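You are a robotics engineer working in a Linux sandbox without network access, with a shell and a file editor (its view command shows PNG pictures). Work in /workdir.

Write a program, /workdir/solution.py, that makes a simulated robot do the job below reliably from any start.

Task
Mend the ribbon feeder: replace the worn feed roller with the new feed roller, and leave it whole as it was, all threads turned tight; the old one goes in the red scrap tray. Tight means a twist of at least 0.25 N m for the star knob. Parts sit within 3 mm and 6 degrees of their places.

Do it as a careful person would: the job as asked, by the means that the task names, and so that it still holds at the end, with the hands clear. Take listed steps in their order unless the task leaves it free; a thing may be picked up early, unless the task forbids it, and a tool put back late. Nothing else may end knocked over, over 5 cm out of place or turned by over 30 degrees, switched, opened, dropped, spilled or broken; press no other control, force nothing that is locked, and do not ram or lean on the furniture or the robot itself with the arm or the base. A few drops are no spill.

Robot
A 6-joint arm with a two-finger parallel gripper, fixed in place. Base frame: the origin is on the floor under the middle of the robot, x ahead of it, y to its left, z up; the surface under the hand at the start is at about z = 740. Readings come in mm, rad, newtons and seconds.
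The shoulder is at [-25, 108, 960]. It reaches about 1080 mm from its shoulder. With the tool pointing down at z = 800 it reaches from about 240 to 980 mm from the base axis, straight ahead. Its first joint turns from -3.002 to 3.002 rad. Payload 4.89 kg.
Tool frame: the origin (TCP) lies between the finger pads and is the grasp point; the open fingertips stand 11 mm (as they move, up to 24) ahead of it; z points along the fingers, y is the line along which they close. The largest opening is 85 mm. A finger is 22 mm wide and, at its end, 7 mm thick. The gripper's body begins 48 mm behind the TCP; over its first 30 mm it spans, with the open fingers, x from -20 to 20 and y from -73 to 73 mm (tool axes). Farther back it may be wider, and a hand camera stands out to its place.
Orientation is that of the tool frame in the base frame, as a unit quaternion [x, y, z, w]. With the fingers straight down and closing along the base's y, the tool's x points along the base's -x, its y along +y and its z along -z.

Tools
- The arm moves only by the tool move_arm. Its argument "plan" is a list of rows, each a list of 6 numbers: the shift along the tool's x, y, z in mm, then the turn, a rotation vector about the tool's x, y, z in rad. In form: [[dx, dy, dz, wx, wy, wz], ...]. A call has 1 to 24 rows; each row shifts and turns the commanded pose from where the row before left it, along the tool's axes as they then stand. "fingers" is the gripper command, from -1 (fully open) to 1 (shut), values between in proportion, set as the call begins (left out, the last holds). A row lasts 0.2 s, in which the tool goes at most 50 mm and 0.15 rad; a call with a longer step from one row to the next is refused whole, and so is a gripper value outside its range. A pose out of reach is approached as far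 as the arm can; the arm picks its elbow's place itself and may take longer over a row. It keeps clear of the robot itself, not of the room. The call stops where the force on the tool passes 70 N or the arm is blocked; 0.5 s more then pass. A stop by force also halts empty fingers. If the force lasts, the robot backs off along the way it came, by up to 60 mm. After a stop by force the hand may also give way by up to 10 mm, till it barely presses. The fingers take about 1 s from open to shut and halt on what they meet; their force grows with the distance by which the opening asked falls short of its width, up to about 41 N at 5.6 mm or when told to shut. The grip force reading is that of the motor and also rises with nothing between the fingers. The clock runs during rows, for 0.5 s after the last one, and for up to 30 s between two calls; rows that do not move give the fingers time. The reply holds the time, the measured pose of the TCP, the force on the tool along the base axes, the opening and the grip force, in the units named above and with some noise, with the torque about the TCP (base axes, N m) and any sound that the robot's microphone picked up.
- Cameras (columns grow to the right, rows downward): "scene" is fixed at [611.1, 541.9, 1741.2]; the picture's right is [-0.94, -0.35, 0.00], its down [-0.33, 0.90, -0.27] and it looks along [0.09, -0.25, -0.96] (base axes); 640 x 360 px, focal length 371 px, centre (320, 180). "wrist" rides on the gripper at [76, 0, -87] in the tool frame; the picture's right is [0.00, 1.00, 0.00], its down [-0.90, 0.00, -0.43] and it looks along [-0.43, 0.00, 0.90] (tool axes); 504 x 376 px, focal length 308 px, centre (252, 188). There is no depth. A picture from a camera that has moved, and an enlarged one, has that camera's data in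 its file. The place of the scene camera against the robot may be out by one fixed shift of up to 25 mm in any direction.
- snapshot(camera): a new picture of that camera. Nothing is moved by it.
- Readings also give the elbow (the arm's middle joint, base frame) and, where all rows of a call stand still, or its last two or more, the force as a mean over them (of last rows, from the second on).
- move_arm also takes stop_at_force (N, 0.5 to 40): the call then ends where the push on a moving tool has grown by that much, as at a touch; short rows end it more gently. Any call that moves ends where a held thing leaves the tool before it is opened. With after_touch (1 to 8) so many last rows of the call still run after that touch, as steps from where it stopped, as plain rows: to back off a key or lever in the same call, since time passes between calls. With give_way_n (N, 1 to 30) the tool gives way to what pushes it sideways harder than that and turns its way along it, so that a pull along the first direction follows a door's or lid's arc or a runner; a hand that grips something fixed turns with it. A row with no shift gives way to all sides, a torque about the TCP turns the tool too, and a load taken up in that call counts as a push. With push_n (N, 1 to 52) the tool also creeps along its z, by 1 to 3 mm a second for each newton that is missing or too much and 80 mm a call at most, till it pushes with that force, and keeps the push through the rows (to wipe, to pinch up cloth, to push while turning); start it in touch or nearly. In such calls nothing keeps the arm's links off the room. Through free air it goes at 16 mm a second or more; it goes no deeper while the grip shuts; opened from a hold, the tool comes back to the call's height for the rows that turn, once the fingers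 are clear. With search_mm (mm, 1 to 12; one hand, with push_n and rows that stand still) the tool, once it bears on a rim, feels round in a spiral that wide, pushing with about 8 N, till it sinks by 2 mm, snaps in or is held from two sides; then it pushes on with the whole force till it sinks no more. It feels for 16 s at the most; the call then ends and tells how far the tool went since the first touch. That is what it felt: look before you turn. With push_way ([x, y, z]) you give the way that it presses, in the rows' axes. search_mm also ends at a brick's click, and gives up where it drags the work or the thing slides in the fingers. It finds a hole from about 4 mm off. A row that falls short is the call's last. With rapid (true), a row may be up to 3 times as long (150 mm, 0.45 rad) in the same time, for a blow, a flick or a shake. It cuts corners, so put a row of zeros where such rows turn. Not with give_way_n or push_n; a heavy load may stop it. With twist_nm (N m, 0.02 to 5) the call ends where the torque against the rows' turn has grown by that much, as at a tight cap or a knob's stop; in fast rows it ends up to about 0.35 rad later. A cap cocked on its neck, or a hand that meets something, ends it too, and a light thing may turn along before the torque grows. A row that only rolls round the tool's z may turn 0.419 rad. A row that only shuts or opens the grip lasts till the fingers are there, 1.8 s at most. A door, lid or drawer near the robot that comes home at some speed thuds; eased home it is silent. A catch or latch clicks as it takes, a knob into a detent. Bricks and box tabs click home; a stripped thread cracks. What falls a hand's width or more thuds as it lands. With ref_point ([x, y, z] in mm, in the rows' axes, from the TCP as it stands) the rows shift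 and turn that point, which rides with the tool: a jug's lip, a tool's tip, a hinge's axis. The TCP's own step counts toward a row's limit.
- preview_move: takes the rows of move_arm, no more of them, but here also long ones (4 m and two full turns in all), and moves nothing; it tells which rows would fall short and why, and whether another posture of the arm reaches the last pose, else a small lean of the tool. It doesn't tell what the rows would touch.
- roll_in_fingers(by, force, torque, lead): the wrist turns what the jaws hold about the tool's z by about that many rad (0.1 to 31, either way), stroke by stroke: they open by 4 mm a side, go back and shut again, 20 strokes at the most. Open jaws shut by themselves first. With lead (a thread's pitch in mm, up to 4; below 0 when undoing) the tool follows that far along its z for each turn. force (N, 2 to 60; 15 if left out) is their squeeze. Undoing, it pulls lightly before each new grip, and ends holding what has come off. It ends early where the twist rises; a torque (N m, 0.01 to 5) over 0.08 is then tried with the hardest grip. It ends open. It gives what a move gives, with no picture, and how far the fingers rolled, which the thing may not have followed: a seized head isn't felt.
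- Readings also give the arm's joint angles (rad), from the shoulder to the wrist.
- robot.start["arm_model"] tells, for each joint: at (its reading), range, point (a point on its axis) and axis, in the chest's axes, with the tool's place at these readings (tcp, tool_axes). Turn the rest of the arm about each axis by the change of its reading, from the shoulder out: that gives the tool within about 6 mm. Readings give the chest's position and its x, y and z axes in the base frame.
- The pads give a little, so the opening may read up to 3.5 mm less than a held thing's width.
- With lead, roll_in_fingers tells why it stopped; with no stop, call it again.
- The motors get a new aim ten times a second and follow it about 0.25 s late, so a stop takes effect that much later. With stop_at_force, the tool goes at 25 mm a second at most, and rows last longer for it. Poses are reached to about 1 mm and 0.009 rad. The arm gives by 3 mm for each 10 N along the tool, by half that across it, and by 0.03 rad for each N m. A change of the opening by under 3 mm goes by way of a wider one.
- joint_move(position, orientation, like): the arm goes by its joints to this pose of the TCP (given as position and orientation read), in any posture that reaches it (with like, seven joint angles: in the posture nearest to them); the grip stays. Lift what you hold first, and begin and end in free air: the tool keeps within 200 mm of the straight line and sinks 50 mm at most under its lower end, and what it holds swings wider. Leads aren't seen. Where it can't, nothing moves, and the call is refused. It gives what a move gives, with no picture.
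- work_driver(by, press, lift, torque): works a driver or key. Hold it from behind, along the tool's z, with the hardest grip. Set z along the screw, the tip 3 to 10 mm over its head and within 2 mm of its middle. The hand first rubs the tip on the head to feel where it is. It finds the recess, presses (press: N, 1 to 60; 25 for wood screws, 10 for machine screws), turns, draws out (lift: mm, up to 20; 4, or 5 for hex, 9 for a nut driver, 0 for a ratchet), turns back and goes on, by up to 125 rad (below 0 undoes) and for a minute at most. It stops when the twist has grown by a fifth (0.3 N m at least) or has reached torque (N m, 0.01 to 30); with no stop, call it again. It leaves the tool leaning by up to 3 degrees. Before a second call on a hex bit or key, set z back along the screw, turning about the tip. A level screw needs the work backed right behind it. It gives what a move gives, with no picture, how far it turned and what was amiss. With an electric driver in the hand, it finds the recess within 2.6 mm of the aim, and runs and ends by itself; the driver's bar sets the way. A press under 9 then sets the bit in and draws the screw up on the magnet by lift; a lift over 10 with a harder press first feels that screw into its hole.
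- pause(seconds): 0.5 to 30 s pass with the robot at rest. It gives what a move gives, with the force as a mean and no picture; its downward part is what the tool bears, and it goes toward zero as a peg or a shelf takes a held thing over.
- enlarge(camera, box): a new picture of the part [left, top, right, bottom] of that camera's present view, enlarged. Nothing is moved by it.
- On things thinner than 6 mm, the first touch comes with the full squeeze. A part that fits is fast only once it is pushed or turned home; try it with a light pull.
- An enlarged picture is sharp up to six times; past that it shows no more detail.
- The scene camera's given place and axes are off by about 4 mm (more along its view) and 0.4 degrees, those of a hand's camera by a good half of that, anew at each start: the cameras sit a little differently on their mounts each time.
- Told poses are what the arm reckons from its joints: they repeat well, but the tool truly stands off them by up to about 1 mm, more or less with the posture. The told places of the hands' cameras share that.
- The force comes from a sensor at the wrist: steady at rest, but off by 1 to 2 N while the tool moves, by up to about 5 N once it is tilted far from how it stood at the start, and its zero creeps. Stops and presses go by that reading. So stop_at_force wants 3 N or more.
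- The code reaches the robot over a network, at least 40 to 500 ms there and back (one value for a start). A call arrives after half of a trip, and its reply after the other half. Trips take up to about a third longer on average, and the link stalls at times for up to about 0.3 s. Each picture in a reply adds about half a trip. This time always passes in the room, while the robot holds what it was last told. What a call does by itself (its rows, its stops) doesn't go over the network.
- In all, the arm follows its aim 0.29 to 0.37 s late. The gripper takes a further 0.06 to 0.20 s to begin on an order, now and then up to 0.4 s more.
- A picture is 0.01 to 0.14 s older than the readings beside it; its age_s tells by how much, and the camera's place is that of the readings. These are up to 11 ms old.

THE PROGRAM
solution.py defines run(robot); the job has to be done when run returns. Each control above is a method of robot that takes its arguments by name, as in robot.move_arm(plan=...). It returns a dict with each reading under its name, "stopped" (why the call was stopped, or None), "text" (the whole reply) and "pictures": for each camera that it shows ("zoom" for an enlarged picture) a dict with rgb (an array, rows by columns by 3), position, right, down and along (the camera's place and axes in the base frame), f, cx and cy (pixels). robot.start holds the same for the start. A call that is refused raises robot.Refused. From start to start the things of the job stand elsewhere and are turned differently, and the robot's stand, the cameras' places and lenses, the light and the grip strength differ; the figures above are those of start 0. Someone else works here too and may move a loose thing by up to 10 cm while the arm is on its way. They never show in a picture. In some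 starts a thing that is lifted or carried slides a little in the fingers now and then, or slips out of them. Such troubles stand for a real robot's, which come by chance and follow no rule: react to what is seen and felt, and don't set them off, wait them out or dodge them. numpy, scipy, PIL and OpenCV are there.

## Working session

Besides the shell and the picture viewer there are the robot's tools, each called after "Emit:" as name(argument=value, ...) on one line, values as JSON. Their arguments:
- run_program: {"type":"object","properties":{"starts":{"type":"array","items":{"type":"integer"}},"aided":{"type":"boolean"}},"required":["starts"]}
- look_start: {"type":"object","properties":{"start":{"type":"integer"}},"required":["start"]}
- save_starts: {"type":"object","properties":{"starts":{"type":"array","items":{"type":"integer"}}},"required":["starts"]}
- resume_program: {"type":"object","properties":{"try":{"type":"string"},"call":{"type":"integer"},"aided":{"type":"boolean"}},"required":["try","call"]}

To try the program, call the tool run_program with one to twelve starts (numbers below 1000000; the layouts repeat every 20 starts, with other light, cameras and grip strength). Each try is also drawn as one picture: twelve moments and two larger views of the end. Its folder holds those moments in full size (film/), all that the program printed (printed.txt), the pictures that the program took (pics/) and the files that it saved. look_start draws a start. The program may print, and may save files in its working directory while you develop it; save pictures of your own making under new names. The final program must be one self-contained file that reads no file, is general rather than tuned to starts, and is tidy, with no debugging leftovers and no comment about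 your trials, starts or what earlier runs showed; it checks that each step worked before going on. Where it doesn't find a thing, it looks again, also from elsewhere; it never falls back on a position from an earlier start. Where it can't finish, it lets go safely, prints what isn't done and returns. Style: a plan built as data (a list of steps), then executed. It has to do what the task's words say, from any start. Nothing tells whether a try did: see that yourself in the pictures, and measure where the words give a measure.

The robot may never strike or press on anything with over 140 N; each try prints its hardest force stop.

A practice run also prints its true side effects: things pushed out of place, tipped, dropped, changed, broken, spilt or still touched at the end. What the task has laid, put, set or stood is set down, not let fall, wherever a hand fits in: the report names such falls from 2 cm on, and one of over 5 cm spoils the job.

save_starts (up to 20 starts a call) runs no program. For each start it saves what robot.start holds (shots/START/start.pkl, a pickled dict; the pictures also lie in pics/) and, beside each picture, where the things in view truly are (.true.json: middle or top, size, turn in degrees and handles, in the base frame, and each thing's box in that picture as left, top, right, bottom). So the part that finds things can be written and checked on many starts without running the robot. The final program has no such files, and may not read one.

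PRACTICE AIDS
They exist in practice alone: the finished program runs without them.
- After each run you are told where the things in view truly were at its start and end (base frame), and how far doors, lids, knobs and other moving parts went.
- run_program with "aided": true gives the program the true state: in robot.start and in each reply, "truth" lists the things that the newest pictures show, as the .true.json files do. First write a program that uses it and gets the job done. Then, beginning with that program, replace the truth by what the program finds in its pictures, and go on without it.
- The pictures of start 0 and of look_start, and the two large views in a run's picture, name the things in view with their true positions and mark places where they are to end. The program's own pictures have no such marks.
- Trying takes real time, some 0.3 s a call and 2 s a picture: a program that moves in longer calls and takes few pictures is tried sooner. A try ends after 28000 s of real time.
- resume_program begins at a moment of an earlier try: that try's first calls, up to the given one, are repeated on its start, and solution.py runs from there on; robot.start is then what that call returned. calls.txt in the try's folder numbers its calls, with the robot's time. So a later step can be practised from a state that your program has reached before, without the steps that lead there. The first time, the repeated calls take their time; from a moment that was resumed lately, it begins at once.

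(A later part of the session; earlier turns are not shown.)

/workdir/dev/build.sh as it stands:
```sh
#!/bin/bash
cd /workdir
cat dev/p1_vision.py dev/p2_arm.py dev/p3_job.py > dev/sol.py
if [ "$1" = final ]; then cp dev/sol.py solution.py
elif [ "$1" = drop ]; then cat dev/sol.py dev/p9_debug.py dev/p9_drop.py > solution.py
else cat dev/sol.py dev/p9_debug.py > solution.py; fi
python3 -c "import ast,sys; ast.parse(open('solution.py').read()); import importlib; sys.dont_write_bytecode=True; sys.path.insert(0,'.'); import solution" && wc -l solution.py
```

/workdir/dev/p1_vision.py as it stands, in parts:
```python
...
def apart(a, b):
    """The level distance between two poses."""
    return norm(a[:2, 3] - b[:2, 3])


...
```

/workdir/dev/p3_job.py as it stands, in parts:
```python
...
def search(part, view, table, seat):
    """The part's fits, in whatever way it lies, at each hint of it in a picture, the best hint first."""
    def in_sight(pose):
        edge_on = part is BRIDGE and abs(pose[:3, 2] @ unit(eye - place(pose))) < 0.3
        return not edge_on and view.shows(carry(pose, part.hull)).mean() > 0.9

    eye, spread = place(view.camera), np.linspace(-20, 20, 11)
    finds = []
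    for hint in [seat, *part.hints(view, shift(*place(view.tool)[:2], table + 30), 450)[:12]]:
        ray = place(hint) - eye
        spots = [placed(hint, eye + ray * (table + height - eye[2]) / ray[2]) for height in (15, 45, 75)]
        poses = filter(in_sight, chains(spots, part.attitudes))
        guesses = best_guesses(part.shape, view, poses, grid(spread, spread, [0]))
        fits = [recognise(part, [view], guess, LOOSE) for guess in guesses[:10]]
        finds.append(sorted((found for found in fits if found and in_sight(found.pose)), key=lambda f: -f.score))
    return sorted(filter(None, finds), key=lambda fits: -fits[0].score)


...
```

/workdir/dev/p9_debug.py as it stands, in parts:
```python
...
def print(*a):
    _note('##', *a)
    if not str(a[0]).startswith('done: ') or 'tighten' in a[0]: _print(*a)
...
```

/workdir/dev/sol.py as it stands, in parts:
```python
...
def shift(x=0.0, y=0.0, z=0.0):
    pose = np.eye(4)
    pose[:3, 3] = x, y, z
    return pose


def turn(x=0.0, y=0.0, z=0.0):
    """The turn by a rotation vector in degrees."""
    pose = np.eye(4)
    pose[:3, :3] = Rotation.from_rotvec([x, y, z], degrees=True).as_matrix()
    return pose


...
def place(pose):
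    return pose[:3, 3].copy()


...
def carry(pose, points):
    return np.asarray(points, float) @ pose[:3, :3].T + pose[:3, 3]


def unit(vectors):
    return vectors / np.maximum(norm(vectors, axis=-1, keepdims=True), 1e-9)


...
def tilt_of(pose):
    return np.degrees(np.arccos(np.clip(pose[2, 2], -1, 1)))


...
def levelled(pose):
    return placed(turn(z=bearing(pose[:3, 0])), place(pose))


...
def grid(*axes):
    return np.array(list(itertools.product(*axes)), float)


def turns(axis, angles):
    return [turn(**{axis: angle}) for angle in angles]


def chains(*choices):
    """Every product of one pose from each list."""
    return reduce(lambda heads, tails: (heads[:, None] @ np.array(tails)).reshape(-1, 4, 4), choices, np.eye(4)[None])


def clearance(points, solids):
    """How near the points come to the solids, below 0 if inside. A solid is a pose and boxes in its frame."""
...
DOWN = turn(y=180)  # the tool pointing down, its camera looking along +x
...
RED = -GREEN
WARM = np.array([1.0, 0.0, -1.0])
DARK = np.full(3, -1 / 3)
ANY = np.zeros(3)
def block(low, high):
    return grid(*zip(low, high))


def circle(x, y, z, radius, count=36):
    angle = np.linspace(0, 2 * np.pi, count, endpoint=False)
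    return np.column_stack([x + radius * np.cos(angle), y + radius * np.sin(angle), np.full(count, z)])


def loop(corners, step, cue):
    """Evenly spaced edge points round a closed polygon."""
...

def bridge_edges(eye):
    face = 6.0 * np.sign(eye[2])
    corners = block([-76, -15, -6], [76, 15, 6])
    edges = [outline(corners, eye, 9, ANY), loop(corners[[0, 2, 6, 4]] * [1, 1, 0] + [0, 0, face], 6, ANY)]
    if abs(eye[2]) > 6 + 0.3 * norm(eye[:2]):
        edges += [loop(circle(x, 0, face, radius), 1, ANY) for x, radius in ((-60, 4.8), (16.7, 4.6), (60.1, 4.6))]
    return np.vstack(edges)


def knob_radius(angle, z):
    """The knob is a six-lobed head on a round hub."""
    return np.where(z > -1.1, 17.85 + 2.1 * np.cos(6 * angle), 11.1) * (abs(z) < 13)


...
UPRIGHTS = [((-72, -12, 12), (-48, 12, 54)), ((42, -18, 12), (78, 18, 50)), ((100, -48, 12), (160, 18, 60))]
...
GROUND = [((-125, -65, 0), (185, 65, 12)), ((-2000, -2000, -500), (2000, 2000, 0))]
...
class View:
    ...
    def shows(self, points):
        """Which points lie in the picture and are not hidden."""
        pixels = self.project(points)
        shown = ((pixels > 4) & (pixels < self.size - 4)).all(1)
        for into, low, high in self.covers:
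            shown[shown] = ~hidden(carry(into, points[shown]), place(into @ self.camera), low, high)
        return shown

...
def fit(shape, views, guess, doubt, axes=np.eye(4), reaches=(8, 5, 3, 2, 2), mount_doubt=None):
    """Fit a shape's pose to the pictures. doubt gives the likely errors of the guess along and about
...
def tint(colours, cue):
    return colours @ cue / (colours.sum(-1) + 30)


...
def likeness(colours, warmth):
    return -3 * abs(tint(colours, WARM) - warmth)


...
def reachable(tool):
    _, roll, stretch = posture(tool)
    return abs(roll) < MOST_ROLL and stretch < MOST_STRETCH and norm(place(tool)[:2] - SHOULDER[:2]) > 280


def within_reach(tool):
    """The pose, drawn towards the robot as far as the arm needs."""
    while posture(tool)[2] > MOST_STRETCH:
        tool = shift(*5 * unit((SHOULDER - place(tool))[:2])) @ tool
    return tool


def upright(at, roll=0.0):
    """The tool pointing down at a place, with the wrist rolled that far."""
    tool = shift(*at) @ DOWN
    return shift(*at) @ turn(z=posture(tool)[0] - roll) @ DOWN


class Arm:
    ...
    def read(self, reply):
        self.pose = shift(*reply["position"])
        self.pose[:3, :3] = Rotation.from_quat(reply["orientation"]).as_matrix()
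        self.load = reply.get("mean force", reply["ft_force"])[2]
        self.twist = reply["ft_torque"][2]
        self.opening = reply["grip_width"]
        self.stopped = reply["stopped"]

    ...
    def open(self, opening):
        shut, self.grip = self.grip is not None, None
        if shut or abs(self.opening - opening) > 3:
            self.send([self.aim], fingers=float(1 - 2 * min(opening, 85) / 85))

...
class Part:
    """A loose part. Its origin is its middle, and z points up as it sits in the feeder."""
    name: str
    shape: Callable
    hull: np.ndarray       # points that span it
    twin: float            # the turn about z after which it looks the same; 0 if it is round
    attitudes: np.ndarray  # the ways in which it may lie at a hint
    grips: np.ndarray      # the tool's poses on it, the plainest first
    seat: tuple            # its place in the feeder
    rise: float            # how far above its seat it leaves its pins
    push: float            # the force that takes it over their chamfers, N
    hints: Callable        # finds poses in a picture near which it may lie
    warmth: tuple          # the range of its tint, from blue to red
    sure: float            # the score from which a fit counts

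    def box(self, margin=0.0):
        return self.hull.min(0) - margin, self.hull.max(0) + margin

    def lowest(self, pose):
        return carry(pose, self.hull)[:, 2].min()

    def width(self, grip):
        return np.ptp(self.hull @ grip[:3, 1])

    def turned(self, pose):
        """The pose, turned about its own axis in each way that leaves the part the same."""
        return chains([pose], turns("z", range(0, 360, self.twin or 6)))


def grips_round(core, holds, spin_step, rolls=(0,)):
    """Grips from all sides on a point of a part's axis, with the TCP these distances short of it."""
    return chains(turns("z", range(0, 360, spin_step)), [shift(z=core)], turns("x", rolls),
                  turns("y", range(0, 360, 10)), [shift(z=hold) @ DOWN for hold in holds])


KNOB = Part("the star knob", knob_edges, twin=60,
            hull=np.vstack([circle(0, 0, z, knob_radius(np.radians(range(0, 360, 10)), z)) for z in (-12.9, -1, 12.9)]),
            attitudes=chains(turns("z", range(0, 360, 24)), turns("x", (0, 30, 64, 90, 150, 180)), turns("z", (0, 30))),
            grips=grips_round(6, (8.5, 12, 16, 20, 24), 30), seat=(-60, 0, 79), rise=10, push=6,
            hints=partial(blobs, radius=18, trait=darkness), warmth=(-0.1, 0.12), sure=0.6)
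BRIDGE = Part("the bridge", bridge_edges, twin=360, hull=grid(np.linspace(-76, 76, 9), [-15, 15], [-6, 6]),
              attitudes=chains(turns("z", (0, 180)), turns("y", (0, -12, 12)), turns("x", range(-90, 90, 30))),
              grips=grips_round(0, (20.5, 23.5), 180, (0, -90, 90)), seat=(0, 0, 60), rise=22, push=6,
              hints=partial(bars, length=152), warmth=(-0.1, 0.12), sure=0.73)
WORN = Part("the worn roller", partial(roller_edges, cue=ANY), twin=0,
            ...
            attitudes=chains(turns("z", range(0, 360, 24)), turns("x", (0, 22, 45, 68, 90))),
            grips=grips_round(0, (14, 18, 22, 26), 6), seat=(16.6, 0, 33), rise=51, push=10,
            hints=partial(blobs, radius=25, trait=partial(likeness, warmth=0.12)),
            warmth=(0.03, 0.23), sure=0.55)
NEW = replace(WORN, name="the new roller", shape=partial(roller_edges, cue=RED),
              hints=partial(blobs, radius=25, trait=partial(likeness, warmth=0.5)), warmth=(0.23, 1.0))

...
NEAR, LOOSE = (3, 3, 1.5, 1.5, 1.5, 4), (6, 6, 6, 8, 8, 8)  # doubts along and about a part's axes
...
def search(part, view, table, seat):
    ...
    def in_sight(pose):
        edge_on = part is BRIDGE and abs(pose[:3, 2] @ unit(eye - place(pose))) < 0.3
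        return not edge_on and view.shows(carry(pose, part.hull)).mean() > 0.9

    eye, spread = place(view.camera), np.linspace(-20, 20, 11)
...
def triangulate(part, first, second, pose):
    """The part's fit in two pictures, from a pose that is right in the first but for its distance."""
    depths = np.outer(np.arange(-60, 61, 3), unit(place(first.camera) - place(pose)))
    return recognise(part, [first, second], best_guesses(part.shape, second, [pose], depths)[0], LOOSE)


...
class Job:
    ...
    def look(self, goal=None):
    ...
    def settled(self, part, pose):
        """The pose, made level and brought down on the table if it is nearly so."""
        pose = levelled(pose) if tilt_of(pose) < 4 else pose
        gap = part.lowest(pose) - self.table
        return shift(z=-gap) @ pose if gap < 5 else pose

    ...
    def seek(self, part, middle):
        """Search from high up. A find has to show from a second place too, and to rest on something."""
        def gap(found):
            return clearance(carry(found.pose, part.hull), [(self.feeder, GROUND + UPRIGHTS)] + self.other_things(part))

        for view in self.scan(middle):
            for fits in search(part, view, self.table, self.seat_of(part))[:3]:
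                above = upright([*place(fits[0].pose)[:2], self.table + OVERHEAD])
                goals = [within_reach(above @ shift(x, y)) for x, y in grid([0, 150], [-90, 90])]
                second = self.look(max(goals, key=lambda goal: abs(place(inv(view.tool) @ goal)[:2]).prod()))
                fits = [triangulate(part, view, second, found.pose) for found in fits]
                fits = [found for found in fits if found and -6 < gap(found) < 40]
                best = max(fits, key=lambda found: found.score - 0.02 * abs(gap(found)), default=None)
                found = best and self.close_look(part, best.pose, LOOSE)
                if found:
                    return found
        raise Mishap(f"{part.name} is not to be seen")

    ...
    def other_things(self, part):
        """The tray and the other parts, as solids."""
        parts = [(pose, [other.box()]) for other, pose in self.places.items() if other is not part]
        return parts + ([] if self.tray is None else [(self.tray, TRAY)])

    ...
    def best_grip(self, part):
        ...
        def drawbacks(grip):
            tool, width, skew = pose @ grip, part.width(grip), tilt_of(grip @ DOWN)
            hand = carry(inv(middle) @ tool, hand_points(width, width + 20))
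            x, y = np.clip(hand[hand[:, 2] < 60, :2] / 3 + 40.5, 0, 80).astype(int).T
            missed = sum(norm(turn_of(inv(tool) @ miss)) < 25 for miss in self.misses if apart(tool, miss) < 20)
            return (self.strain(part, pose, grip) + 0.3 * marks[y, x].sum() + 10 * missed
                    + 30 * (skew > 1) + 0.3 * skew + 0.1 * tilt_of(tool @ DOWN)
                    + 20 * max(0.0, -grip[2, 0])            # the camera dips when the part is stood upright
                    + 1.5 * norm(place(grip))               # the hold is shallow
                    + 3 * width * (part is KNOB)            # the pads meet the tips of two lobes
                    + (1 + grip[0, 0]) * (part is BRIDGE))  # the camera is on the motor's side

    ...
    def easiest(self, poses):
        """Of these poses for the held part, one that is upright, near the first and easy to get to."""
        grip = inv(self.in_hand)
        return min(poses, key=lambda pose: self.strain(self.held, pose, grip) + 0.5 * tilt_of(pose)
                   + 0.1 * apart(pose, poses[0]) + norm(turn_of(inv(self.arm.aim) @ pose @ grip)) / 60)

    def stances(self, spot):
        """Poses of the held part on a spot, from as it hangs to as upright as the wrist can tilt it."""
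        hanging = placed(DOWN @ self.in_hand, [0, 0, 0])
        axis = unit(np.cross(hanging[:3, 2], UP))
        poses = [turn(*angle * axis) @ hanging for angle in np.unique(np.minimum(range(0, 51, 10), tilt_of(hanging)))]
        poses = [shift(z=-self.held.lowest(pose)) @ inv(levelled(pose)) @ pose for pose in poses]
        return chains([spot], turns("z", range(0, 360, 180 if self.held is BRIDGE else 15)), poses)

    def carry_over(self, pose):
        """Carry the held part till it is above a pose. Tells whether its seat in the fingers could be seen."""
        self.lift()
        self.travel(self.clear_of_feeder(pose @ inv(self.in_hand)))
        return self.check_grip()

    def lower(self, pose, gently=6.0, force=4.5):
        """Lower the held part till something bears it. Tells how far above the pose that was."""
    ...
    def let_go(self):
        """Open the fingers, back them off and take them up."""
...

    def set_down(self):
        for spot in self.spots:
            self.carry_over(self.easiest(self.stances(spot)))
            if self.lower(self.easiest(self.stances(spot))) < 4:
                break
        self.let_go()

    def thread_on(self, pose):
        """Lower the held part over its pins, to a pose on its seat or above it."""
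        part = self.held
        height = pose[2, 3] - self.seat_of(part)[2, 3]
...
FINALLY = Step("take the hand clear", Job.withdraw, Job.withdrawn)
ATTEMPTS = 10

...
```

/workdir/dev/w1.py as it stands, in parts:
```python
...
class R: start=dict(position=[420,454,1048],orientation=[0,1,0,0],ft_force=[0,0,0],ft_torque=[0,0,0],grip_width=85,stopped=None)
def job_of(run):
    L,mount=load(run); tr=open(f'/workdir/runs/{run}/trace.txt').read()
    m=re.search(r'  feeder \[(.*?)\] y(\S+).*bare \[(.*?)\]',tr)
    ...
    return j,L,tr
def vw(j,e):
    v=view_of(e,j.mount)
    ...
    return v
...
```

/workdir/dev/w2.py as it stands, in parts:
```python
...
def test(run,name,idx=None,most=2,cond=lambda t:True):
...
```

View /tmp/a.png

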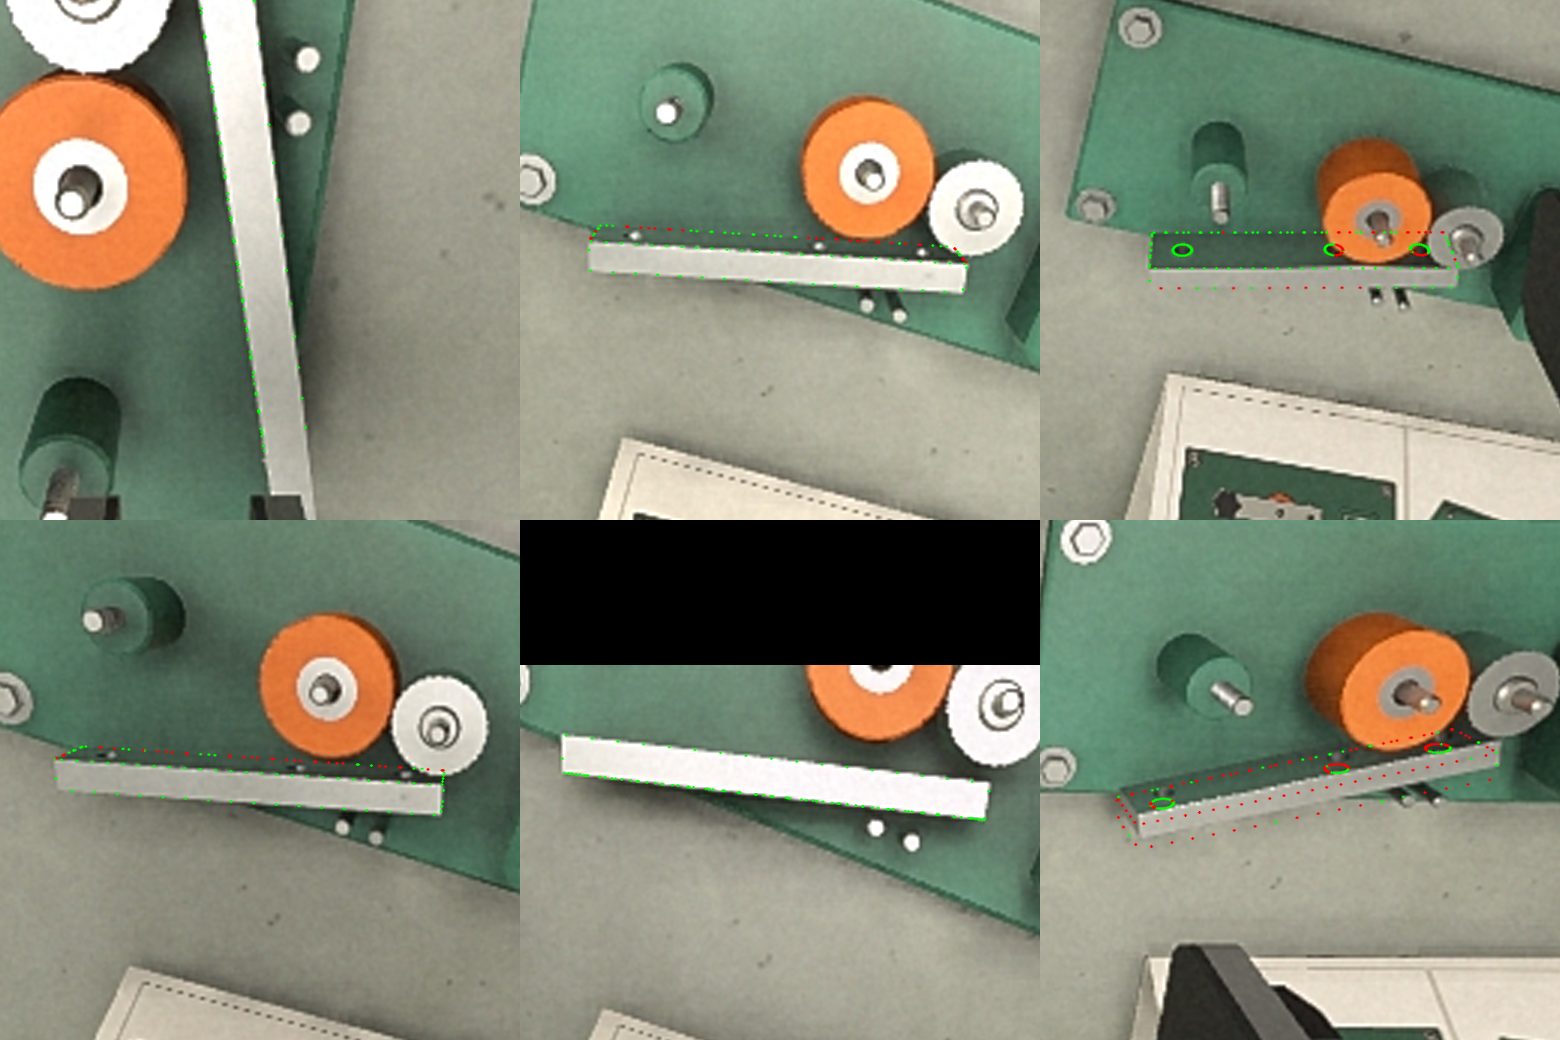

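```bash
cd /workdir; cp dev/sol.py dev/sol_019.py; python3 - <<'EOF'
import re
p='dev/p1_vision.py'; s=open(p).read()
old=s[s.index('def bridge_edges'):s.index('def knob_radius')]
new='''def bridge_edges(eye):
    """The holes and the rims of the faces that are well in view, the long sides only sparsely."""
    half = np.array([76.0, 15.0, 6.0])
    corners, facing = block(-half, half), abs(eye) - half > 0.35 * norm(eye)
    rims = np.vstack([np.zeros((0, 12))] + [loop(corners[corners[:, axis] * eye[axis] > 0][[0, 1, 3, 2]], 1, ANY)
                                            for axis in (1, 2) if facing[axis]])
    holes = [loop(circle(x, 0, 6 * np.sign(eye[2]), radius), 1, ANY)
             for x, radius in ((-60, 4.8), (16.7, 4.6), (60.1, 4.6)) if facing[2]]
    return np.vstack([rims[(abs(rims[:, 3]) < 0.5) | (np.arange(len(rims)) % 4 == 0)]] + holes)


'''
s=s.replace(old,new)
s=s.replace("WARM = np.array([1.0, 0.0, -1.0])","WARM = np.array([1.0, -0.5, -0.5])")
s=s.replace("return -3 * abs(tint(colours, WARM) - warmth)","return -4 * abs(tint(colours, WARM) - warmth)")
open(p,'w').write(s)

p='dev/p3_job.py'; s=open(p).read()
s=s.replace('''    attitudes: np.ndarray  # the ways in which it may lie at a hint
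''','''    attitudes: np.ndarray  # the ways in which it may lie at a hint
    doubles: tuple         # other poses, from its own, for which one picture may mistake it
''')
s=s.replace("# the range of its tint, from blue to red","# the range of its tint, from green or blue to red")
s=s.replace('''def grips_round(core, holds, spin_step, rolls=(0,)):
    """Grips from all sides on a point of a part's axis, with the TCP these distances short of it."""
    return chains(turns("z", range(0, 360, spin_step)), [shift(z=core)], turns("x", rolls),
                  turns("y", range(0, 360, 10)), [shift(z=hold) @ DOWN for hold in holds])
''','''def grips_round(cores, holds, spin_step, rolls=(0,)):
    """Grips from all sides on points in a part, with the TCP these distances short of them."""
    return chains([shift(*core) for core in cores], turns("z", range(0, 360, spin_step)), turns("x", rolls),
                  turns("y", range(0, 360, 10)), [shift(z=hold) @ DOWN for hold in holds])
''')
s=s.replace('''            grips=grips_round(6, (8.5, 12, 16, 20, 24), 30), seat=(-60, 0, 79), rise=10, push=6,
            hints=partial(blobs, radius=18, trait=darkness), warmth=(-0.1, 0.12), sure=0.6)''','''            doubles=(shift(z=12) @ turn(x=180),), grips=grips_round([(0, 0, 6)], (8.5, 12, 16, 20, 24), 30),
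            seat=(-60, 0, 79), rise=10, push=6,
            hints=partial(blobs, radius=18, trait=darkness), warmth=(-0.06, 0.08), sure=0.6)''')
s=s.replace('''              grips=grips_round(0, (20.5, 23.5), 180, (0, -90, 90)), seat=(0, 0, 60), rise=22, push=6,
              hints=partial(bars, length=152), warmth=(-0.1, 0.12), sure=0.73)''','''              doubles=(turn(z=180),), grips=grips_round(grid([0, -30, 30], [0], [0]), (20.5, 23.5), 180, (0, -90, 90)),
              seat=(0, 0, 60), rise=22, push=6,
              hints=partial(bars, length=152), warmth=(-0.15, 0.08), sure=0.73)''')
s=s.replace('''            grips=grips_round(0, (14, 18, 22, 26), 6), seat=(16.6, 0, 33), rise=51, push=10,
            hints=partial(blobs, radius=25, trait=partial(likeness, warmth=0.12)),
            warmth=(0.03, 0.23), sure=0.55)''','''            doubles=(), grips=grips_round([(0, 0, 0)], (14, 18, 22, 26), 6),
            seat=(16.6, 0, 33), rise=51, push=10,
            hints=partial(blobs, radius=25, trait=partial(likeness, warmth=0.085)), warmth=(0.02, 0.17), sure=0.55)''')
s=s.replace("warmth=0.5)), warmth=(0.23, 1.0))","warmth=0.33)), warmth=(0.17, 1.0))")
s=s.replace('''        edge_on = part is BRIDGE and abs(pose[:3, 2] @ unit(eye - place(pose))) < 0.3
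        return not edge_on and view.shows(carry(pose, part.hull)).mean() > 0.9
''','''        return view.shows(carry(pose, part.hull)).mean() > 0.9
''')
s=s.replace('''                goals = [within_reach(above @ shift(x, y)) for x, y in grid([0, 150], [-90, 90])]
                second = self.look(max(goals, key=lambda goal: abs(place(inv(view.tool) @ goal)[:2]).prod()))
                fits = [triangulate(part, view, second, found.pose) for found in fits]
''','''                goals = [within_reach(above @ shift(x, y)) for x, y in grid([-40, 110], [-90, 90])]
                second = self.look(max(goals, key=lambda goal: reachable(goal) * aslant(inv(view.tool) @ goal)))
                poses = chains([found.pose for found in fits], [np.eye(4), *part.doubles])
                fits = [triangulate(part, view, second, pose) for pose in poses]
''')
s=s.replace('''        def gap(found):
            return clearance(carry(found.pose, part.hull), [(self.feeder, GROUND + UPRIGHTS)] + self.other_things(part))
''','''        def gap(found):
            return clearance(carry(found.pose, part.hull), [(self.feeder, GROUND + UPRIGHTS)] + self.other_things(part))

        def aslant(step):
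            return abs(step[0, 3] * step[1, 3])
''')
s=s.replace('''        """The pose, made level and brought down on the table if it is nearly so."""
''','''        """The pose, made level and brought down on the table if it is nearly so. Only the knob has a top."""
        pose = pose @ turn(x=180) if part is not KNOB and tilt_of(pose) > 90 else pose
''')
s=s.replace("30 * (skew > 1) + 0.3 * skew + 0.1","30 * (skew > 1) + skew + 0.1")
s=s.replace('''    def set_down(self):
        for spot in self.spots:
            self.carry_over(self.easiest(self.stances(spot)))
            if self.lower(self.easiest(self.stances(spot))) < 4:
                break
        self.let_go()
''','''    def set_down(self):
        """Put the held part on a free spot, where it should come to stand upright."""
        part = self.held
        for spot in self.spots:
            self.carry_over(self.easiest(self.stances(spot)))
            if self.lower(self.easiest(self.stances(spot))) < 4:
                break
        self.let_go()
        self.places[part] = self.settled(part, levelled(self.places[part]))
''')
s=s.replace("ATTEMPTS = 10","ATTEMPTS = 12")
open(p,'w').write(s)
EOF
dev/build.sh; awk 'length>120{print FILENAME": "FNR}' dev/sol.py
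cat > dev/x1.py <<'EOF'
from w1 import *
import glob, collections, sol_019 as O
rng=np.random.default_rng(0); R=collections.defaultdict(list)
for d in sorted(glob.glob('runs/01[45]_start*'))[::2]:
    j,L,tr=job_of(d.split('/')[-1])
    for i,e in enumerate(L[5:70],5):
        t=[t for t in e['truth'] if t['name']=='roller bridge']
        if not t or t[0].get('tilt',0)>3 or e['state']['position'][2]>1000: continue
        t=t[0]; v=vw(j,e)
        if norm(np.array(t['centre'][:2])-e['state']['position'][:2])>10: continue
        held=abs(e['state']['grip_width']-29)<4
        res=[]
        for shape in (O.bridge_edges,bridge_edges):
            fs=[]
            for a in (0,90,180,270):
                g=shift(*t['centre'])@turn(z=t['yaw']+a)@shift(1,-1,.5)@turn(z=1)
                fs.append(fit(shape,[v],g,NEAR,g))
            res.append(max(fs,key=lambda f:f.score))
        k='held' if held else 'free'
        R[k].append([res[0].score,res[1].score,*abs(err(res[0].pose,res[1].pose)),norm((place(res[0].pose)-t['centre'])[:2]),norm((place(res[1].pose)-t['centre'])[:2])])
for k,v in R.items(): print(k,len(v)); print(np.quantile(v,[0,.05,.5,.95,1],axis=0))
EOF
python3 dev/x1.py & python3 dev/u10.py; wait
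```

```text
1317 solution.py
bare 24 [-0.02  -0.015 -0.007  0.011  0.028  0.035  0.038]
bare red 24 [-0.027 -0.023 -0.017 -0.006  0.007  0.009  0.01 ]
new feed roller 337 [0.229 0.265 0.297 0.329 0.359 0.371 0.38 ]
new feed roller grey 337 [ 44.514  53.529  63.36  108.806 139.411 151.129 160.729]
new feed roller red 337 [0.171 0.196 0.226 0.253 0.276 0.287 0.294]
star knob 646 [-0.03  -0.023 -0.01   0.007  0.026  0.036  0.04 ]
star knob grey 646 [ 10.654  13.831  19.062  47.738  73.232  87.167 105.546]
star knob red 646 [-0.031 -0.021 -0.015 -0.003  0.013  0.017  0.019]
tray 130 [0.178 0.195 0.205 0.236 0.275 0.291 0.294]
tray red 130 [0.171 0.185 0.192 0.218 0.255 0.269 0.273]
worn feed roller 203 [0.047 0.053 0.064 0.084 0.103 0.111 0.113]
worn feed roller grey 203 [ 36.082  40.324  43.459  61.176 102.566 122.33  136.88 ]
worn feed roller red 203 [0.021 0.026 0.033 0.045 0.063 0.068 0.074]
free 88
[[0.84 0.86 0.   0.   0.   0.   0.   0.   0.06 0.08]
 [0.89 0.91 0.   0.   0.01 0.01 0.   0.   0.25 0.25]
 [0.94 0.96 0.01 0.02 0.04 0.03 0.04 0.   0.9  0.89]
 [1.   1.   0.05 0.11 0.13 0.14 0.34 0.02 1.72 1.78]
 [1.   1.   0.09 0.16 0.18 0.22 0.75 0.03 2.04 2.06]]
held 54
[[0.88 0.88 0.   0.   0.   0.   0.   0.   0.11 0.1 ]
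 [0.9  0.9  0.   0.   0.   0.   0.   0.   0.3  0.32]
 [0.97 0.97 0.01 0.02 0.03 0.02 0.03 0.   0.93 0.95]
 [1.   1.   0.01 0.08 0.1  0.06 0.13 0.01 1.64 1.65]
 [1.   1.   0.02 0.08 0.14 0.08 0.16 0.01 1.78 1.82]]
```

```bash
cd /workdir; cat > dev/x2.py <<'EOF'
from w2 import *
if sys.argv[1]=='a':
    test('019_start5','roller bridge',range(74,100),7)
    test('018_start21','roller bridge',range(17,100),8)
    test('015_start16','star knob',range(13,22),4)
    test('015_start21','new feed roller',[141,143])
else:
  for d in sorted(glob.glob('runs/014_start*'))[::2]:
    r=d.split('/')[-1]
    test(r,'star knob',range(8,60),1)
    test(r,'roller bridge',range(8,60),1)
    test(r,'roller bridge',range(8,60),1,lambda t:t['centre'][2]<760)
    test(r,'worn feed roller',range(15,60),1,lambda t:t['centre'][2]>770)
    test(r,'new feed roller',range(15,60),1)
EOF
export OMP_NUM_THREADS=1; python3 dev/x2.py a > /tmp/a.txt & python3 dev/x2.py b > /tmp/b.txt; wait; cat /tmp/a.txt /tmp/b.txt
```

```text
019_start5 | roller bridge | 75 | 5.4s | *1.00 [ 1. -1. -4.] t92/90 | *1.00 [ 2. -0. -5.] t87/90 | 0.92 [183. -37. -12.] t89/90 | 0.86 [285. -32.   0.] t66/90
019_start5 | roller bridge | 76 | 3.9s | 0.85 [152. -26.  19.] t61/90 | 0.75 [125. -51.  49.] t89/90 | *0.74 [ 14.  -1. -12.] t31/90 | 0.73 [-19.  -8.  19.] t62/90
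019_start5 | roller bridge | 77 | 4.8s | *1.00 [ 3. -2. -6.] t93/90 | 0.73 [280. 280.  46.] t33/90
019_start5 | roller bridge | 79 | 2.7s | *0.97 [ 11.  10. -13.] t61/90 | 0.79 [ -8. -35.  19.] t62/90 | 0.78 [ 339. -389.  -14.] t59/90 | 0.77 [  2.  45. -13.] t60/90
019_start5 | roller bridge | 88 | 5.2s | *1.00 [ 1. -0. -4.] t88/90 | *1.00 [ 7.  1. -5.] t65/90 | 0.88 [291. -32.  -4.] t66/90 | 0.86 [319. -31.  24.] t65/90
019_start5 | roller bridge | 89 | 3.6s | 0.78 [152. -26.  19.] t61/90 | *0.75 [-19.  -3.  18.] t60/90
019_start5 | roller bridge | 90 | 4.2s | *1.00 [ 2. -2. -6.] t92/90 | *1.00 [ 8. -0. -6.] t65/90
018_start21 | roller bridge | 17 | 5.0s | *0.99 [1. 1. 3.] t91/90 | 0.87 [221. -62.  29.] t61/90 | 0.87 [276. -53.   6.] t68/90 | 0.73 [293. 105.   3.] t50/90
018_start21 | roller bridge | 18 | 2.4s | *0.94 [1. 1. 3.] t92/90
018_start21 | roller bridge | 19 | 4.1s | *1.00 [0. 1. 2.] t90/90 | *1.00 [0. 1. 2.] t90/90 | *1.00 [1. 1. 2.] t90/90
018_start21 | roller bridge | 27 | 4.7s | *0.99 [1. 1. 2.] t91/90 | *0.99 [1. 1. 2.] t91/90 | 0.86 [279. -53.   4.] t68/90 | 0.80 [253. -58.   2.] t91/90
018_start21 | roller bridge | 28 | 2.3s | *0.96 [1. 1. 3.] t92/90
018_start21 | roller bridge | 29 | 4.2s | *1.00 [1. 1. 2.] t90/90 | *1.00 [1. 1. 2.] t90/90 | *1.00 [6. 2. 3.] t68/90
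018_start21 | roller bridge | 37 | 4.6s | *1.00 [9. 3. 2.] t59/90 | *0.96 [1. 1. 2.] t91/90 | 0.82 [226. -48.  35.] t64/90 | 0.78 [278. -53.   6.] t64/90
018_start21 | roller bridge | 38 | 4.7s | *0.97 [1. 1. 2.] t91/90 | *0.96 [1. 1. 2.] t91/90 | 0.77 [200. -51.  65.] t59/90 | 0.76 [291. 121.   2.] t46/90
015_start16 | star knob | 13 | 24.1s | *0.97 [ 2. -0. -5.] t65/64 | 0.76 [411. 103.   1.] t40/64 | 0.66 [142. 150.  28.] t56/64 | 0.65 [94. 60. -0.] t61/64
015_start16 | star knob | 14 | 13.8s | *0.67 [-11.   1.  -1.] t67/64
015_start16 | star knob | 15 | 16.5s | *0.87 [ 1. -0. -1.] t67/64 | 0.76 [ 83. 131.  31.] t42/64 | 0.66 [ 8. 28.  1.] t43/64 | 0.61 [ 6. 94. -1.] t51/64
015_start16 | star knob | 20 | 25.5s | 0.71 [135. 162.   0.] t91/64 | 0.67 [104. 225.  61.] t6/64 | 0.66 [218.  60.  61.] t40/64 | 0.65 [ 77. 157.  59.] t58/64
014_start1 | star knob | 14 | 22.4s | *0.95 [ 1. -1. -0.] t1/0 | 0.79 [174. 247.   2.] t2/0 | 0.65 [169. 109.  33.] t57/0 | 0.60 [189. 132.   3.] t56/0
014_start1 | roller bridge | 14 | 5.4s | *0.96 [ 0. -1.  2.] t2/0 | *0.96 [ 0. -1.  2.] t2/0 | *0.96 [ 0. -1.  2.] t3/0 | 0.94 [ 52. -28. -40.] t59/0
014_start1 | new feed roller | 27 | 6.1s | *0.99 [ 2. -2. -1.] t1/0 | 0.63 [-112.  376.   56.] t94/0 | 0.59 [-30. 394.  27.] t66/0
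014_start11 | star knob | 14 | 21.1s | *0.95 [ 0.  1. -1.] t2/0 | 0.80 [424. 112.  32.] t68/0 | 0.69 [382.  43.  63.] t35/0 | 0.69 [121. 145.   2.] t62/0
014_start11 | roller bridge | 14 | 4.1s | 0.96 [ 55. -23. -48.] t59/0 | 0.95 [ 52. -22. -44.] t62/0 | *0.93 [-1.  0.  1.] t3/0 | *0.92 [-1.  0.  1.] t3/0
014_start11 | roller bridge | 28 | 5.7s | *0.98 [-2. -1.  5.] t2/0 | *0.98 [-2. -1.  5.] t2/0 | *0.96 [-2. -1.  7.] t3/0 | 0.94 [357. 141.   7.] t53/0
014_start11 | worn feed roller | 21 | 3.9s | *0.86 [  3.  -8. -11.] t3/0 | *0.83 [-2.  2.  4.] t2/0 | 0.64 [-53. 190.  38.] t89/0
014_start11 | new feed roller | 28 | 5.3s | *0.95 [ 2. -3. -4.] t0/0
014_start19 | star knob | 14 | 23.3s | *0.98 [ 0. -0. -0.] t0/0 | 0.74 [ 329. -127.   31.] t74/0 | 0.71 [149.  27.   2.] t62/0 | 0.71 [ 94. 153.  62.] t66/0
014_start19 | roller bridge | 14 | 4.5s | *1.00 [ 2. -0. -4.] t6/0 | *1.00 [ 2. -0. -4.] t5/0 | *1.00 [ 2. -0. -4.] t5/0 | *0.87 [ 17. -10.  17.] t62/0
014_start19 | new feed roller | 21 | 6.3s | *1.00 [ 1. -4. -3.] t1/0 | 0.56 [ 26. 366.  29.] t93/0
014_start3 | star knob | 14 | 21.7s | *0.94 [-0. -1. -1.] t1/0 | 0.74 [105. 118.  33.] t62/0 | 0.70 [147.  41.   1.] t3/0 | 0.68 [186. 132.   2.] t58/0
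014_start3 | roller bridge | 14 | 4.8s | *0.97 [-1. -1. -1.] t1/0 | *0.97 [-1. -1. -1.] t1/0 | *0.97 [-1. -1. -1.] t1/0 | 0.78 [301.  99. -48.] t51/0
014_start3 | worn feed roller | 21 | 5.8s | *0.87 [-1. -1.  1.] t1/0 | *0.86 [-1. -0.  2.] t1/0 | 0.66 [280. 326. -20.] t56/0 | 0.58 [-51. 185.  26.] t85/0
014_start3 | new feed roller | 27 | 8.1s | *0.97 [ 0. -2. -2.] t0/0 | 0.68 [-92. 399.  55.] t91/0 | 0.63 [ -5. 430.  30.] t74/0
014_start6 | star knob | 14 | 25.1s | *0.88 [ 0. -1. -0.] t3/0 | 0.78 [363. 161.  64.] t81/0 | 0.69 [384. 102.  33.] t142/0 | 0.69 [412.  75.  33.] t36/0
014_start6 | roller bridge | 14 | 5.5s | 0.94 [ 56. -23. -48.] t60/0 | 0.94 [ 55. -23. -48.] t62/0 | *0.92 [-1. -1.  3.] t4/0 | *0.91 [ 0. -0.  1.] t4/0
014_start8 | star knob | 14 | 23.3s | *0.86 [-1. -0.  2.] t1/0 | 0.81 [418. 107.  33.] t63/0 | 0.72 [104.  72.  35.] t61/0 | 0.69 [172. 195.   3.] t4/0
014_start8 | roller bridge | 14 | 5.4s | 0.96 [ 51. -44. -43.] t61/0 | 0.94 [ 54. -24. -47.] t59/0 | *0.94 [-1. -0.  1.] t3/0 | *0.94 [-1. -0.  1.] t3/0
014_start8 | roller bridge | 28 | 3.4s | *0.98 [-3. -4.  8.] t4/0 | *0.98 [-3. -4.  8.] t4/0
014_start8 | new feed roller | 28 | 4.1s | *1.00 [-1. -1.  2.] t2/0
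```

```bash
cd /workdir; python3 - <<'EOF'
p='dev/p1_vision.py'; s=open(p).read()
p='dev/p3_job.py'; s=open(p).read()
s=s.replace('''    return sorted(filter(None, finds), key=lambda fits: -fits[0].score)
''','''    finds = sorted(filter(None, finds), key=lambda fits: -fits[0].score)
    return [fits for k, fits in enumerate(finds) if all(apart(fits[0].pose, other[0].pose) > 4 for other in finds[:k])]
''')
open(p,'w').write(s)
EOF
dev/build.sh; grep -n "DROP" runs/019_start2/trace.txt runs/019_start5/trace.txt; sed -n '60,72p' runs/019_start2/calls.txt | cut -c1-160; echo; sed -n '245,258p' runs/019_start5/calls.txt | cut -c1-160
```

```text
1318 solution.py
runs/019_start2/trace.txt:87:## DROP the star knob at [520. 194. 857.] [([422.0, 211.0, 753.0], 180)]
runs/019_start5/trace.txt:88:## DROP the star knob at [572. 277. 858.] [([541.0, 216.0, 756.0], 64)]
runs/019_start5/trace.txt:146:## DROP the bridge at [691. 367. 857.] [([804.0, 367.0, 746.0], 0)]
runs/019_start5/trace.txt:206:## DROP the worn roller at [683. 381. 861.] [([515.0, 449.0, 757.0], 0)]
runs/019_start5/trace.txt:355:## DROP the new roller at [738. 150. 861.] [([732.0, 237.0, 767.0], 151)]
runs/019_start5/trace.txt:479:## DROP the bridge at [704. 361. 857.] [([727.0, 366.0, 767.0], 90)]
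60 157.3 s move_arm
61 158.8 s move_arm
62 161.6 s move_arm
63 163.7 s move_arm
64 166.2 s move_arm
65 166.6 s snapshot
66 168.5 s move_arm
67 170.4 s move_arm
68 173.9 s move_arm
69 174.3 s snapshot
70 180.4 s move_arm
71 181.9 s move_arm
72 184.0 s move_arm

245 501.2 s snapshot
246 502.8 s move_arm
247 507.1 s move_arm
248 508.8 s move_arm
249 510.5 s move_arm
250 512.6 s move_arm
251 512.7 s snapshot
252 514.1 s move_arm
253 515.2 s move_arm
254 517.5 s move_arm
255 517.6 s snapshot
256 522.6 s move_arm
257 524.5 s move_arm
258 524.6 s snapshot
```

Emit:
resume_program(try="019_start2", call=68, aided=true)

```text
start 2: the program ran to its end; ended at 878 s after 275 calls; force stops 0; side effects: none; picture: runs/020_start2/film.png
truly, at the start (base frame, mm): new feed roller middle [548.0, 89.0, 757.0], turned -91.0 degrees; roller bridge middle [630.0, 270.0, 800.0], turned -90.0 degrees; star knob middle [630.0, 210.0, 819.0], turned -90.0 degrees; worn feed roller middle [630.0, 287.0, 773.0], turned -90.0 degrees; red scrap tray top [600.0, 555.0, 744.0], turned -90.0 degrees; leaflet middle [931.0, 296.0, 873.0], turned -85.0 degrees
truly, at the end (base frame, mm): new feed roller middle [630.0, 287.0, 773.0], turned -12.0 degrees; roller bridge middle [630.0, 271.0, 800.0], turned -90.0 degrees; star knob middle [630.0, 210.0, 819.0], turned -24.0 degrees; worn feed roller middle [600.0, 555.0, 761.0], turned -90.0 degrees; red scrap tray top [600.0, 555.0, 744.0], turned -90.0 degrees; leaflet middle [931.0, 296.0, 873.0], turned -85.0 degrees
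screw the star knob back on: the star knob sits askew in the fingers
screw the star knob back on: the star knob sits askew in the fingers
done: tighten the star knob
```

Emit:
resume_program(try="019_start5", call=254, aided=true)

```text
start 5: the program ran to its end; ended at 1007 s after 239 calls; force stops 0; side effects: none; picture: runs/021_start5/film.png
truly, at the start (base frame, mm): new feed roller middle [750.0, 77.0, 757.0], turned -85.0 degrees; roller bridge middle [680.0, 370.0, 800.0], turned -90.0 degrees; star knob middle [680.0, 310.0, 819.0], turned -90.0 degrees; worn feed roller middle [680.0, 387.0, 773.0], turned -90.0 degrees; red scrap tray top [650.0, 655.0, 744.0], turned -90.0 degrees; scrap tray middle [650.0, 655.0, 755.0], turned -90.0 degrees
truly, at the end (base frame, mm): new feed roller middle [680.0, 386.0, 773.0], turned -170.0 degrees; roller bridge middle [681.0, 370.0, 800.0], turned -90.0 degrees; star knob middle [680.0, 310.0, 819.0], turned 108.0 degrees; worn feed roller middle [651.0, 655.0, 761.0], turned -52.0 degrees; red scrap tray top [650.0, 655.0, 744.0], turned -90.0 degrees; leaflet middle [930.0, 536.0, 873.0], turned -89.0 degrees
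screw the star knob back on: the star knob sits askew in the fingers
done: tighten the star knob
```

```bash
cd /workdir; ls runs | tail -3; grep -v "^[0-9]* t \|PIC\|^  fit\|^> l\|^< l" runs/020_start2/trace.txt | cut -c1-200 | head -120
```

```text
019_start5
020_start2
021_start5
> calibrate
  feeder [629.3 269.7 739.6] y90.0 t0.0 mount [-0.33  2.97  2.51 -0.18 -0.04  0.1 ] bare [148.44 154.04 136.77]
## done: find the feeder
> seek the star knob
  search 18.9s | 0.76 [1009.6  442.3  754. ] y-48.3 t88.8 | 0.75 [905.2 200.8 785.7] y116.9 t44.4 | 0.74 [623.8 344.4 815.2] y-176.9 t64.2 | 0.71 [869.1 321.3 815.6] y-120.1 t159.1
  search 17.1s | 1.00 [420.2 209.2 752.2] y-89.0 t6.6 | 0.68 [810.6 201.1 754.5] y95.7 t39.8 | 0.64 [781.5 120.6 784.4] y119.9 t39.9 | 0.61 [670.3 215.4 754.5] y-0.8 t98.5
  located [421.8 210.6 752.7] y91.3 t179.7
## done: unscrew the star knob and set it aside
  located [629.  269.2 800.4] y90.3 t0.0
> free_spots the bridge
> best_grip the bridge
  grip spin -0 skew 0 d 20.5 w 30.0 strain 0.9 tooltilt 0
> straddle the bridge
> set_down
> easiest
  easiest [504.3 299.6 745.6] y90.0 t0.0 strain 0.8 tooltilt 0
> check_grip
< check_grip True
  in_hand [ 0.1 -0.2 21.1] [-0.  -0.6 -0. ] skew 0.6 at [504.8 299.2 835.6] y90.2 t0.4
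> easiest
  easiest [504.3 299.6 745.6] y90.0 t0.0 strain 0.8 tooltilt 1
  located [504.3 299.8 745.6] y90.2 t0.0
## done: lift off the bridge and set it aside
  located [629.2 285.3 773.2] y90.0 t0.0
> tray_in
< tray_in True
> free_spots the worn roller
> best_grip the worn roller
  grip spin -18 skew 0 d 14.0 w 49.8 strain 0.6 tooltilt 0
> straddle the worn roller
> easiest
  easiest [599.3 554.  760.6] y90.0 t0.0 strain 0.4 tooltilt 0
> check_grip
< check_grip True
  in_hand [-0.1 -0.  13.7] [ -0.1   0.5 -18. ] skew 0.6 at [599.4 553.8 847.1] y90.0 t0.5
> tray_in
< tray_in True
  located [599.3 554.1 756.6] y90.0 t0.0
## done: put the worn roller in the scrap tray
> seek the new roller
  search 3.8s | 0.60 [554.8 476.9 813.3] y92.8 t94.1 | 0.56 [635.6 493.3 785.6] y74.8 t63.3
  search 3.2s | 0.97 [549.4  87.3 752.3] y-144.0 t0.7
  located [547.2  89.  756.6] y-120.5 t0.0
> free_spots the new roller
> best_grip the new roller
  grip spin 114 skew 0 d 14.0 w 49.8 strain 0.0 tooltilt 0
> straddle the new roller
> easiest
  easiest [629.4 285.2 773.4] y-42.0 t0.0 strain 0.6 tooltilt 0
> thread_on
> check_grip
< check_grip True
  in_hand [ 0.6 -0.1 12.9] [  0.4   0.3 114. ] skew 0.4 at [630.1 284.8 847.8] y-42.0 t0.6
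> check_grip
< check_grip True
  in_hand [ 0.8 -0.4 13.2] [  0.1   0.4 114. ] skew 0.3 at [629.6 285.  773.7] y-42.0 t0.0
  located [629.7 285.4 774.4] y-42.0 t0.0
## done: put the new roller on the shaft
  located [504.4 299.9 745.6] y90.2 t0.0
> free_spots the bridge
> best_grip the bridge
  grip spin -0 skew 0 d 20.5 w 30.0 strain 0.8 tooltilt 0
> straddle the bridge
> easiest
  easiest [629.8 269.  800.1] y90.0 t0.0 strain 2.7 tooltilt 0
> thread_on
> check_grip
< check_grip True
  in_hand [ 0.2  0.  20.5] [-0.  -0.4  0. ] skew 0.4 at [630.8 269.4 835.7] y90.2 t0.4
> check_grip
< check_grip True
  in_hand [ 0.6 -0.3 20.4] [-0.  -0.4  0. ] skew 0.4 at [630.1 268.8 800. ] y90.2 t0.4
  located [629.9 269.3 800.2] y90.2 t0.0
## done: put the bridge back on its pins
  located [421.9 210.2 752.6] y91.3 t179.8
> free_spots the star knob
> best_grip the star knob
  grip spin 120 skew 150 d 19.0 w 35.5 strain 0.6 tooltilt 30
> straddle the star knob
## screw the star knob back on: the star knob sits askew in the fingers
> set_down
> easiest
  easiest [504.3 179.6 761.5] y15.0 t100.0 strain 0.6 tooltilt 50
> check_grip
< check_grip True
  in_hand [-2.3 -0.  17.9] [  76.2 -132.4  -20.4] skew 150.0 at [504.6 179.4 852.6] y14.9 t100.0
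> easiest
  easiest [504.3 179.6 761.5] y15.0 t100.0 strain 0.6 tooltilt 50
> seek the star knob
  search 21.2s | 0.93 [516.  167.8 750.6] y172.2 t66.5 | 0.80 [962.1 350.3 753.3] y-95.4 t145.3 | 0.71 [887.6 135.8 784.7] y-99.1 t142.3 | 0.62 [673.6 306.3 783.1] y110.8 t56.5
  located [515.7 168.2 756.2] y-152.2 t65.7
> free_spots the star knob
> best_grip the star knob
  grip spin 30 skew 40 d 13.7 w 39.9 strain 3.4 tooltilt 26
> straddle the star knob
## screw the star knob back on: the star knob sits askew in the fingers
> set_down
> easiest
  easiest [504.3 242.6 754.3] y-105.0 t10.2 strain 0.8 tooltilt 30
> check_grip
< check_grip True
  in_hand [-2.6  0.1 11.9] [-10.5 -39.5  27.6] skew 40.5 at [504.7 243.1 845.5] y-104.3 t10.3
> easiest
  easiest [504.3 242.6 755.6] y-105.0 t20.5 strain 0.9 tooltilt 20
> seek the star knob
  search 18.8s | 0.96 [505.4 233.9 756.3] y73.0 t3.0 | 0.72 [654.6 205.8 754.7] y-6.7 t69.8 | 0.60 [952. 272. 750.] y140.8 t150.6
  located [506.8 233.8 752.5] y-167.0 t0.0
> free_spots the star knob
> best_grip the star knob
  grip spin 120 skew 0 d 14.5 w 35.5 strain 0.7 tooltilt 0
> straddle the star knob
> start_thread
> thread_on
> check_grip
< check_grip True
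  in_hand [ 1.1  0.2 14.7] [ -0.1   0.1 119.5] skew 0.1 at [630.2 208.7 842.3] y5.2 t0.2
> check_grip
< check_grip True
  in_hand [ 1.4  0.2 14.9] [ -0.3   0.1 119.8] skew 0.2 at [629.9 209.4 826. ] y4.9 t0.2
  located [630.  209.7 825.1] y124.1 t0.0
```

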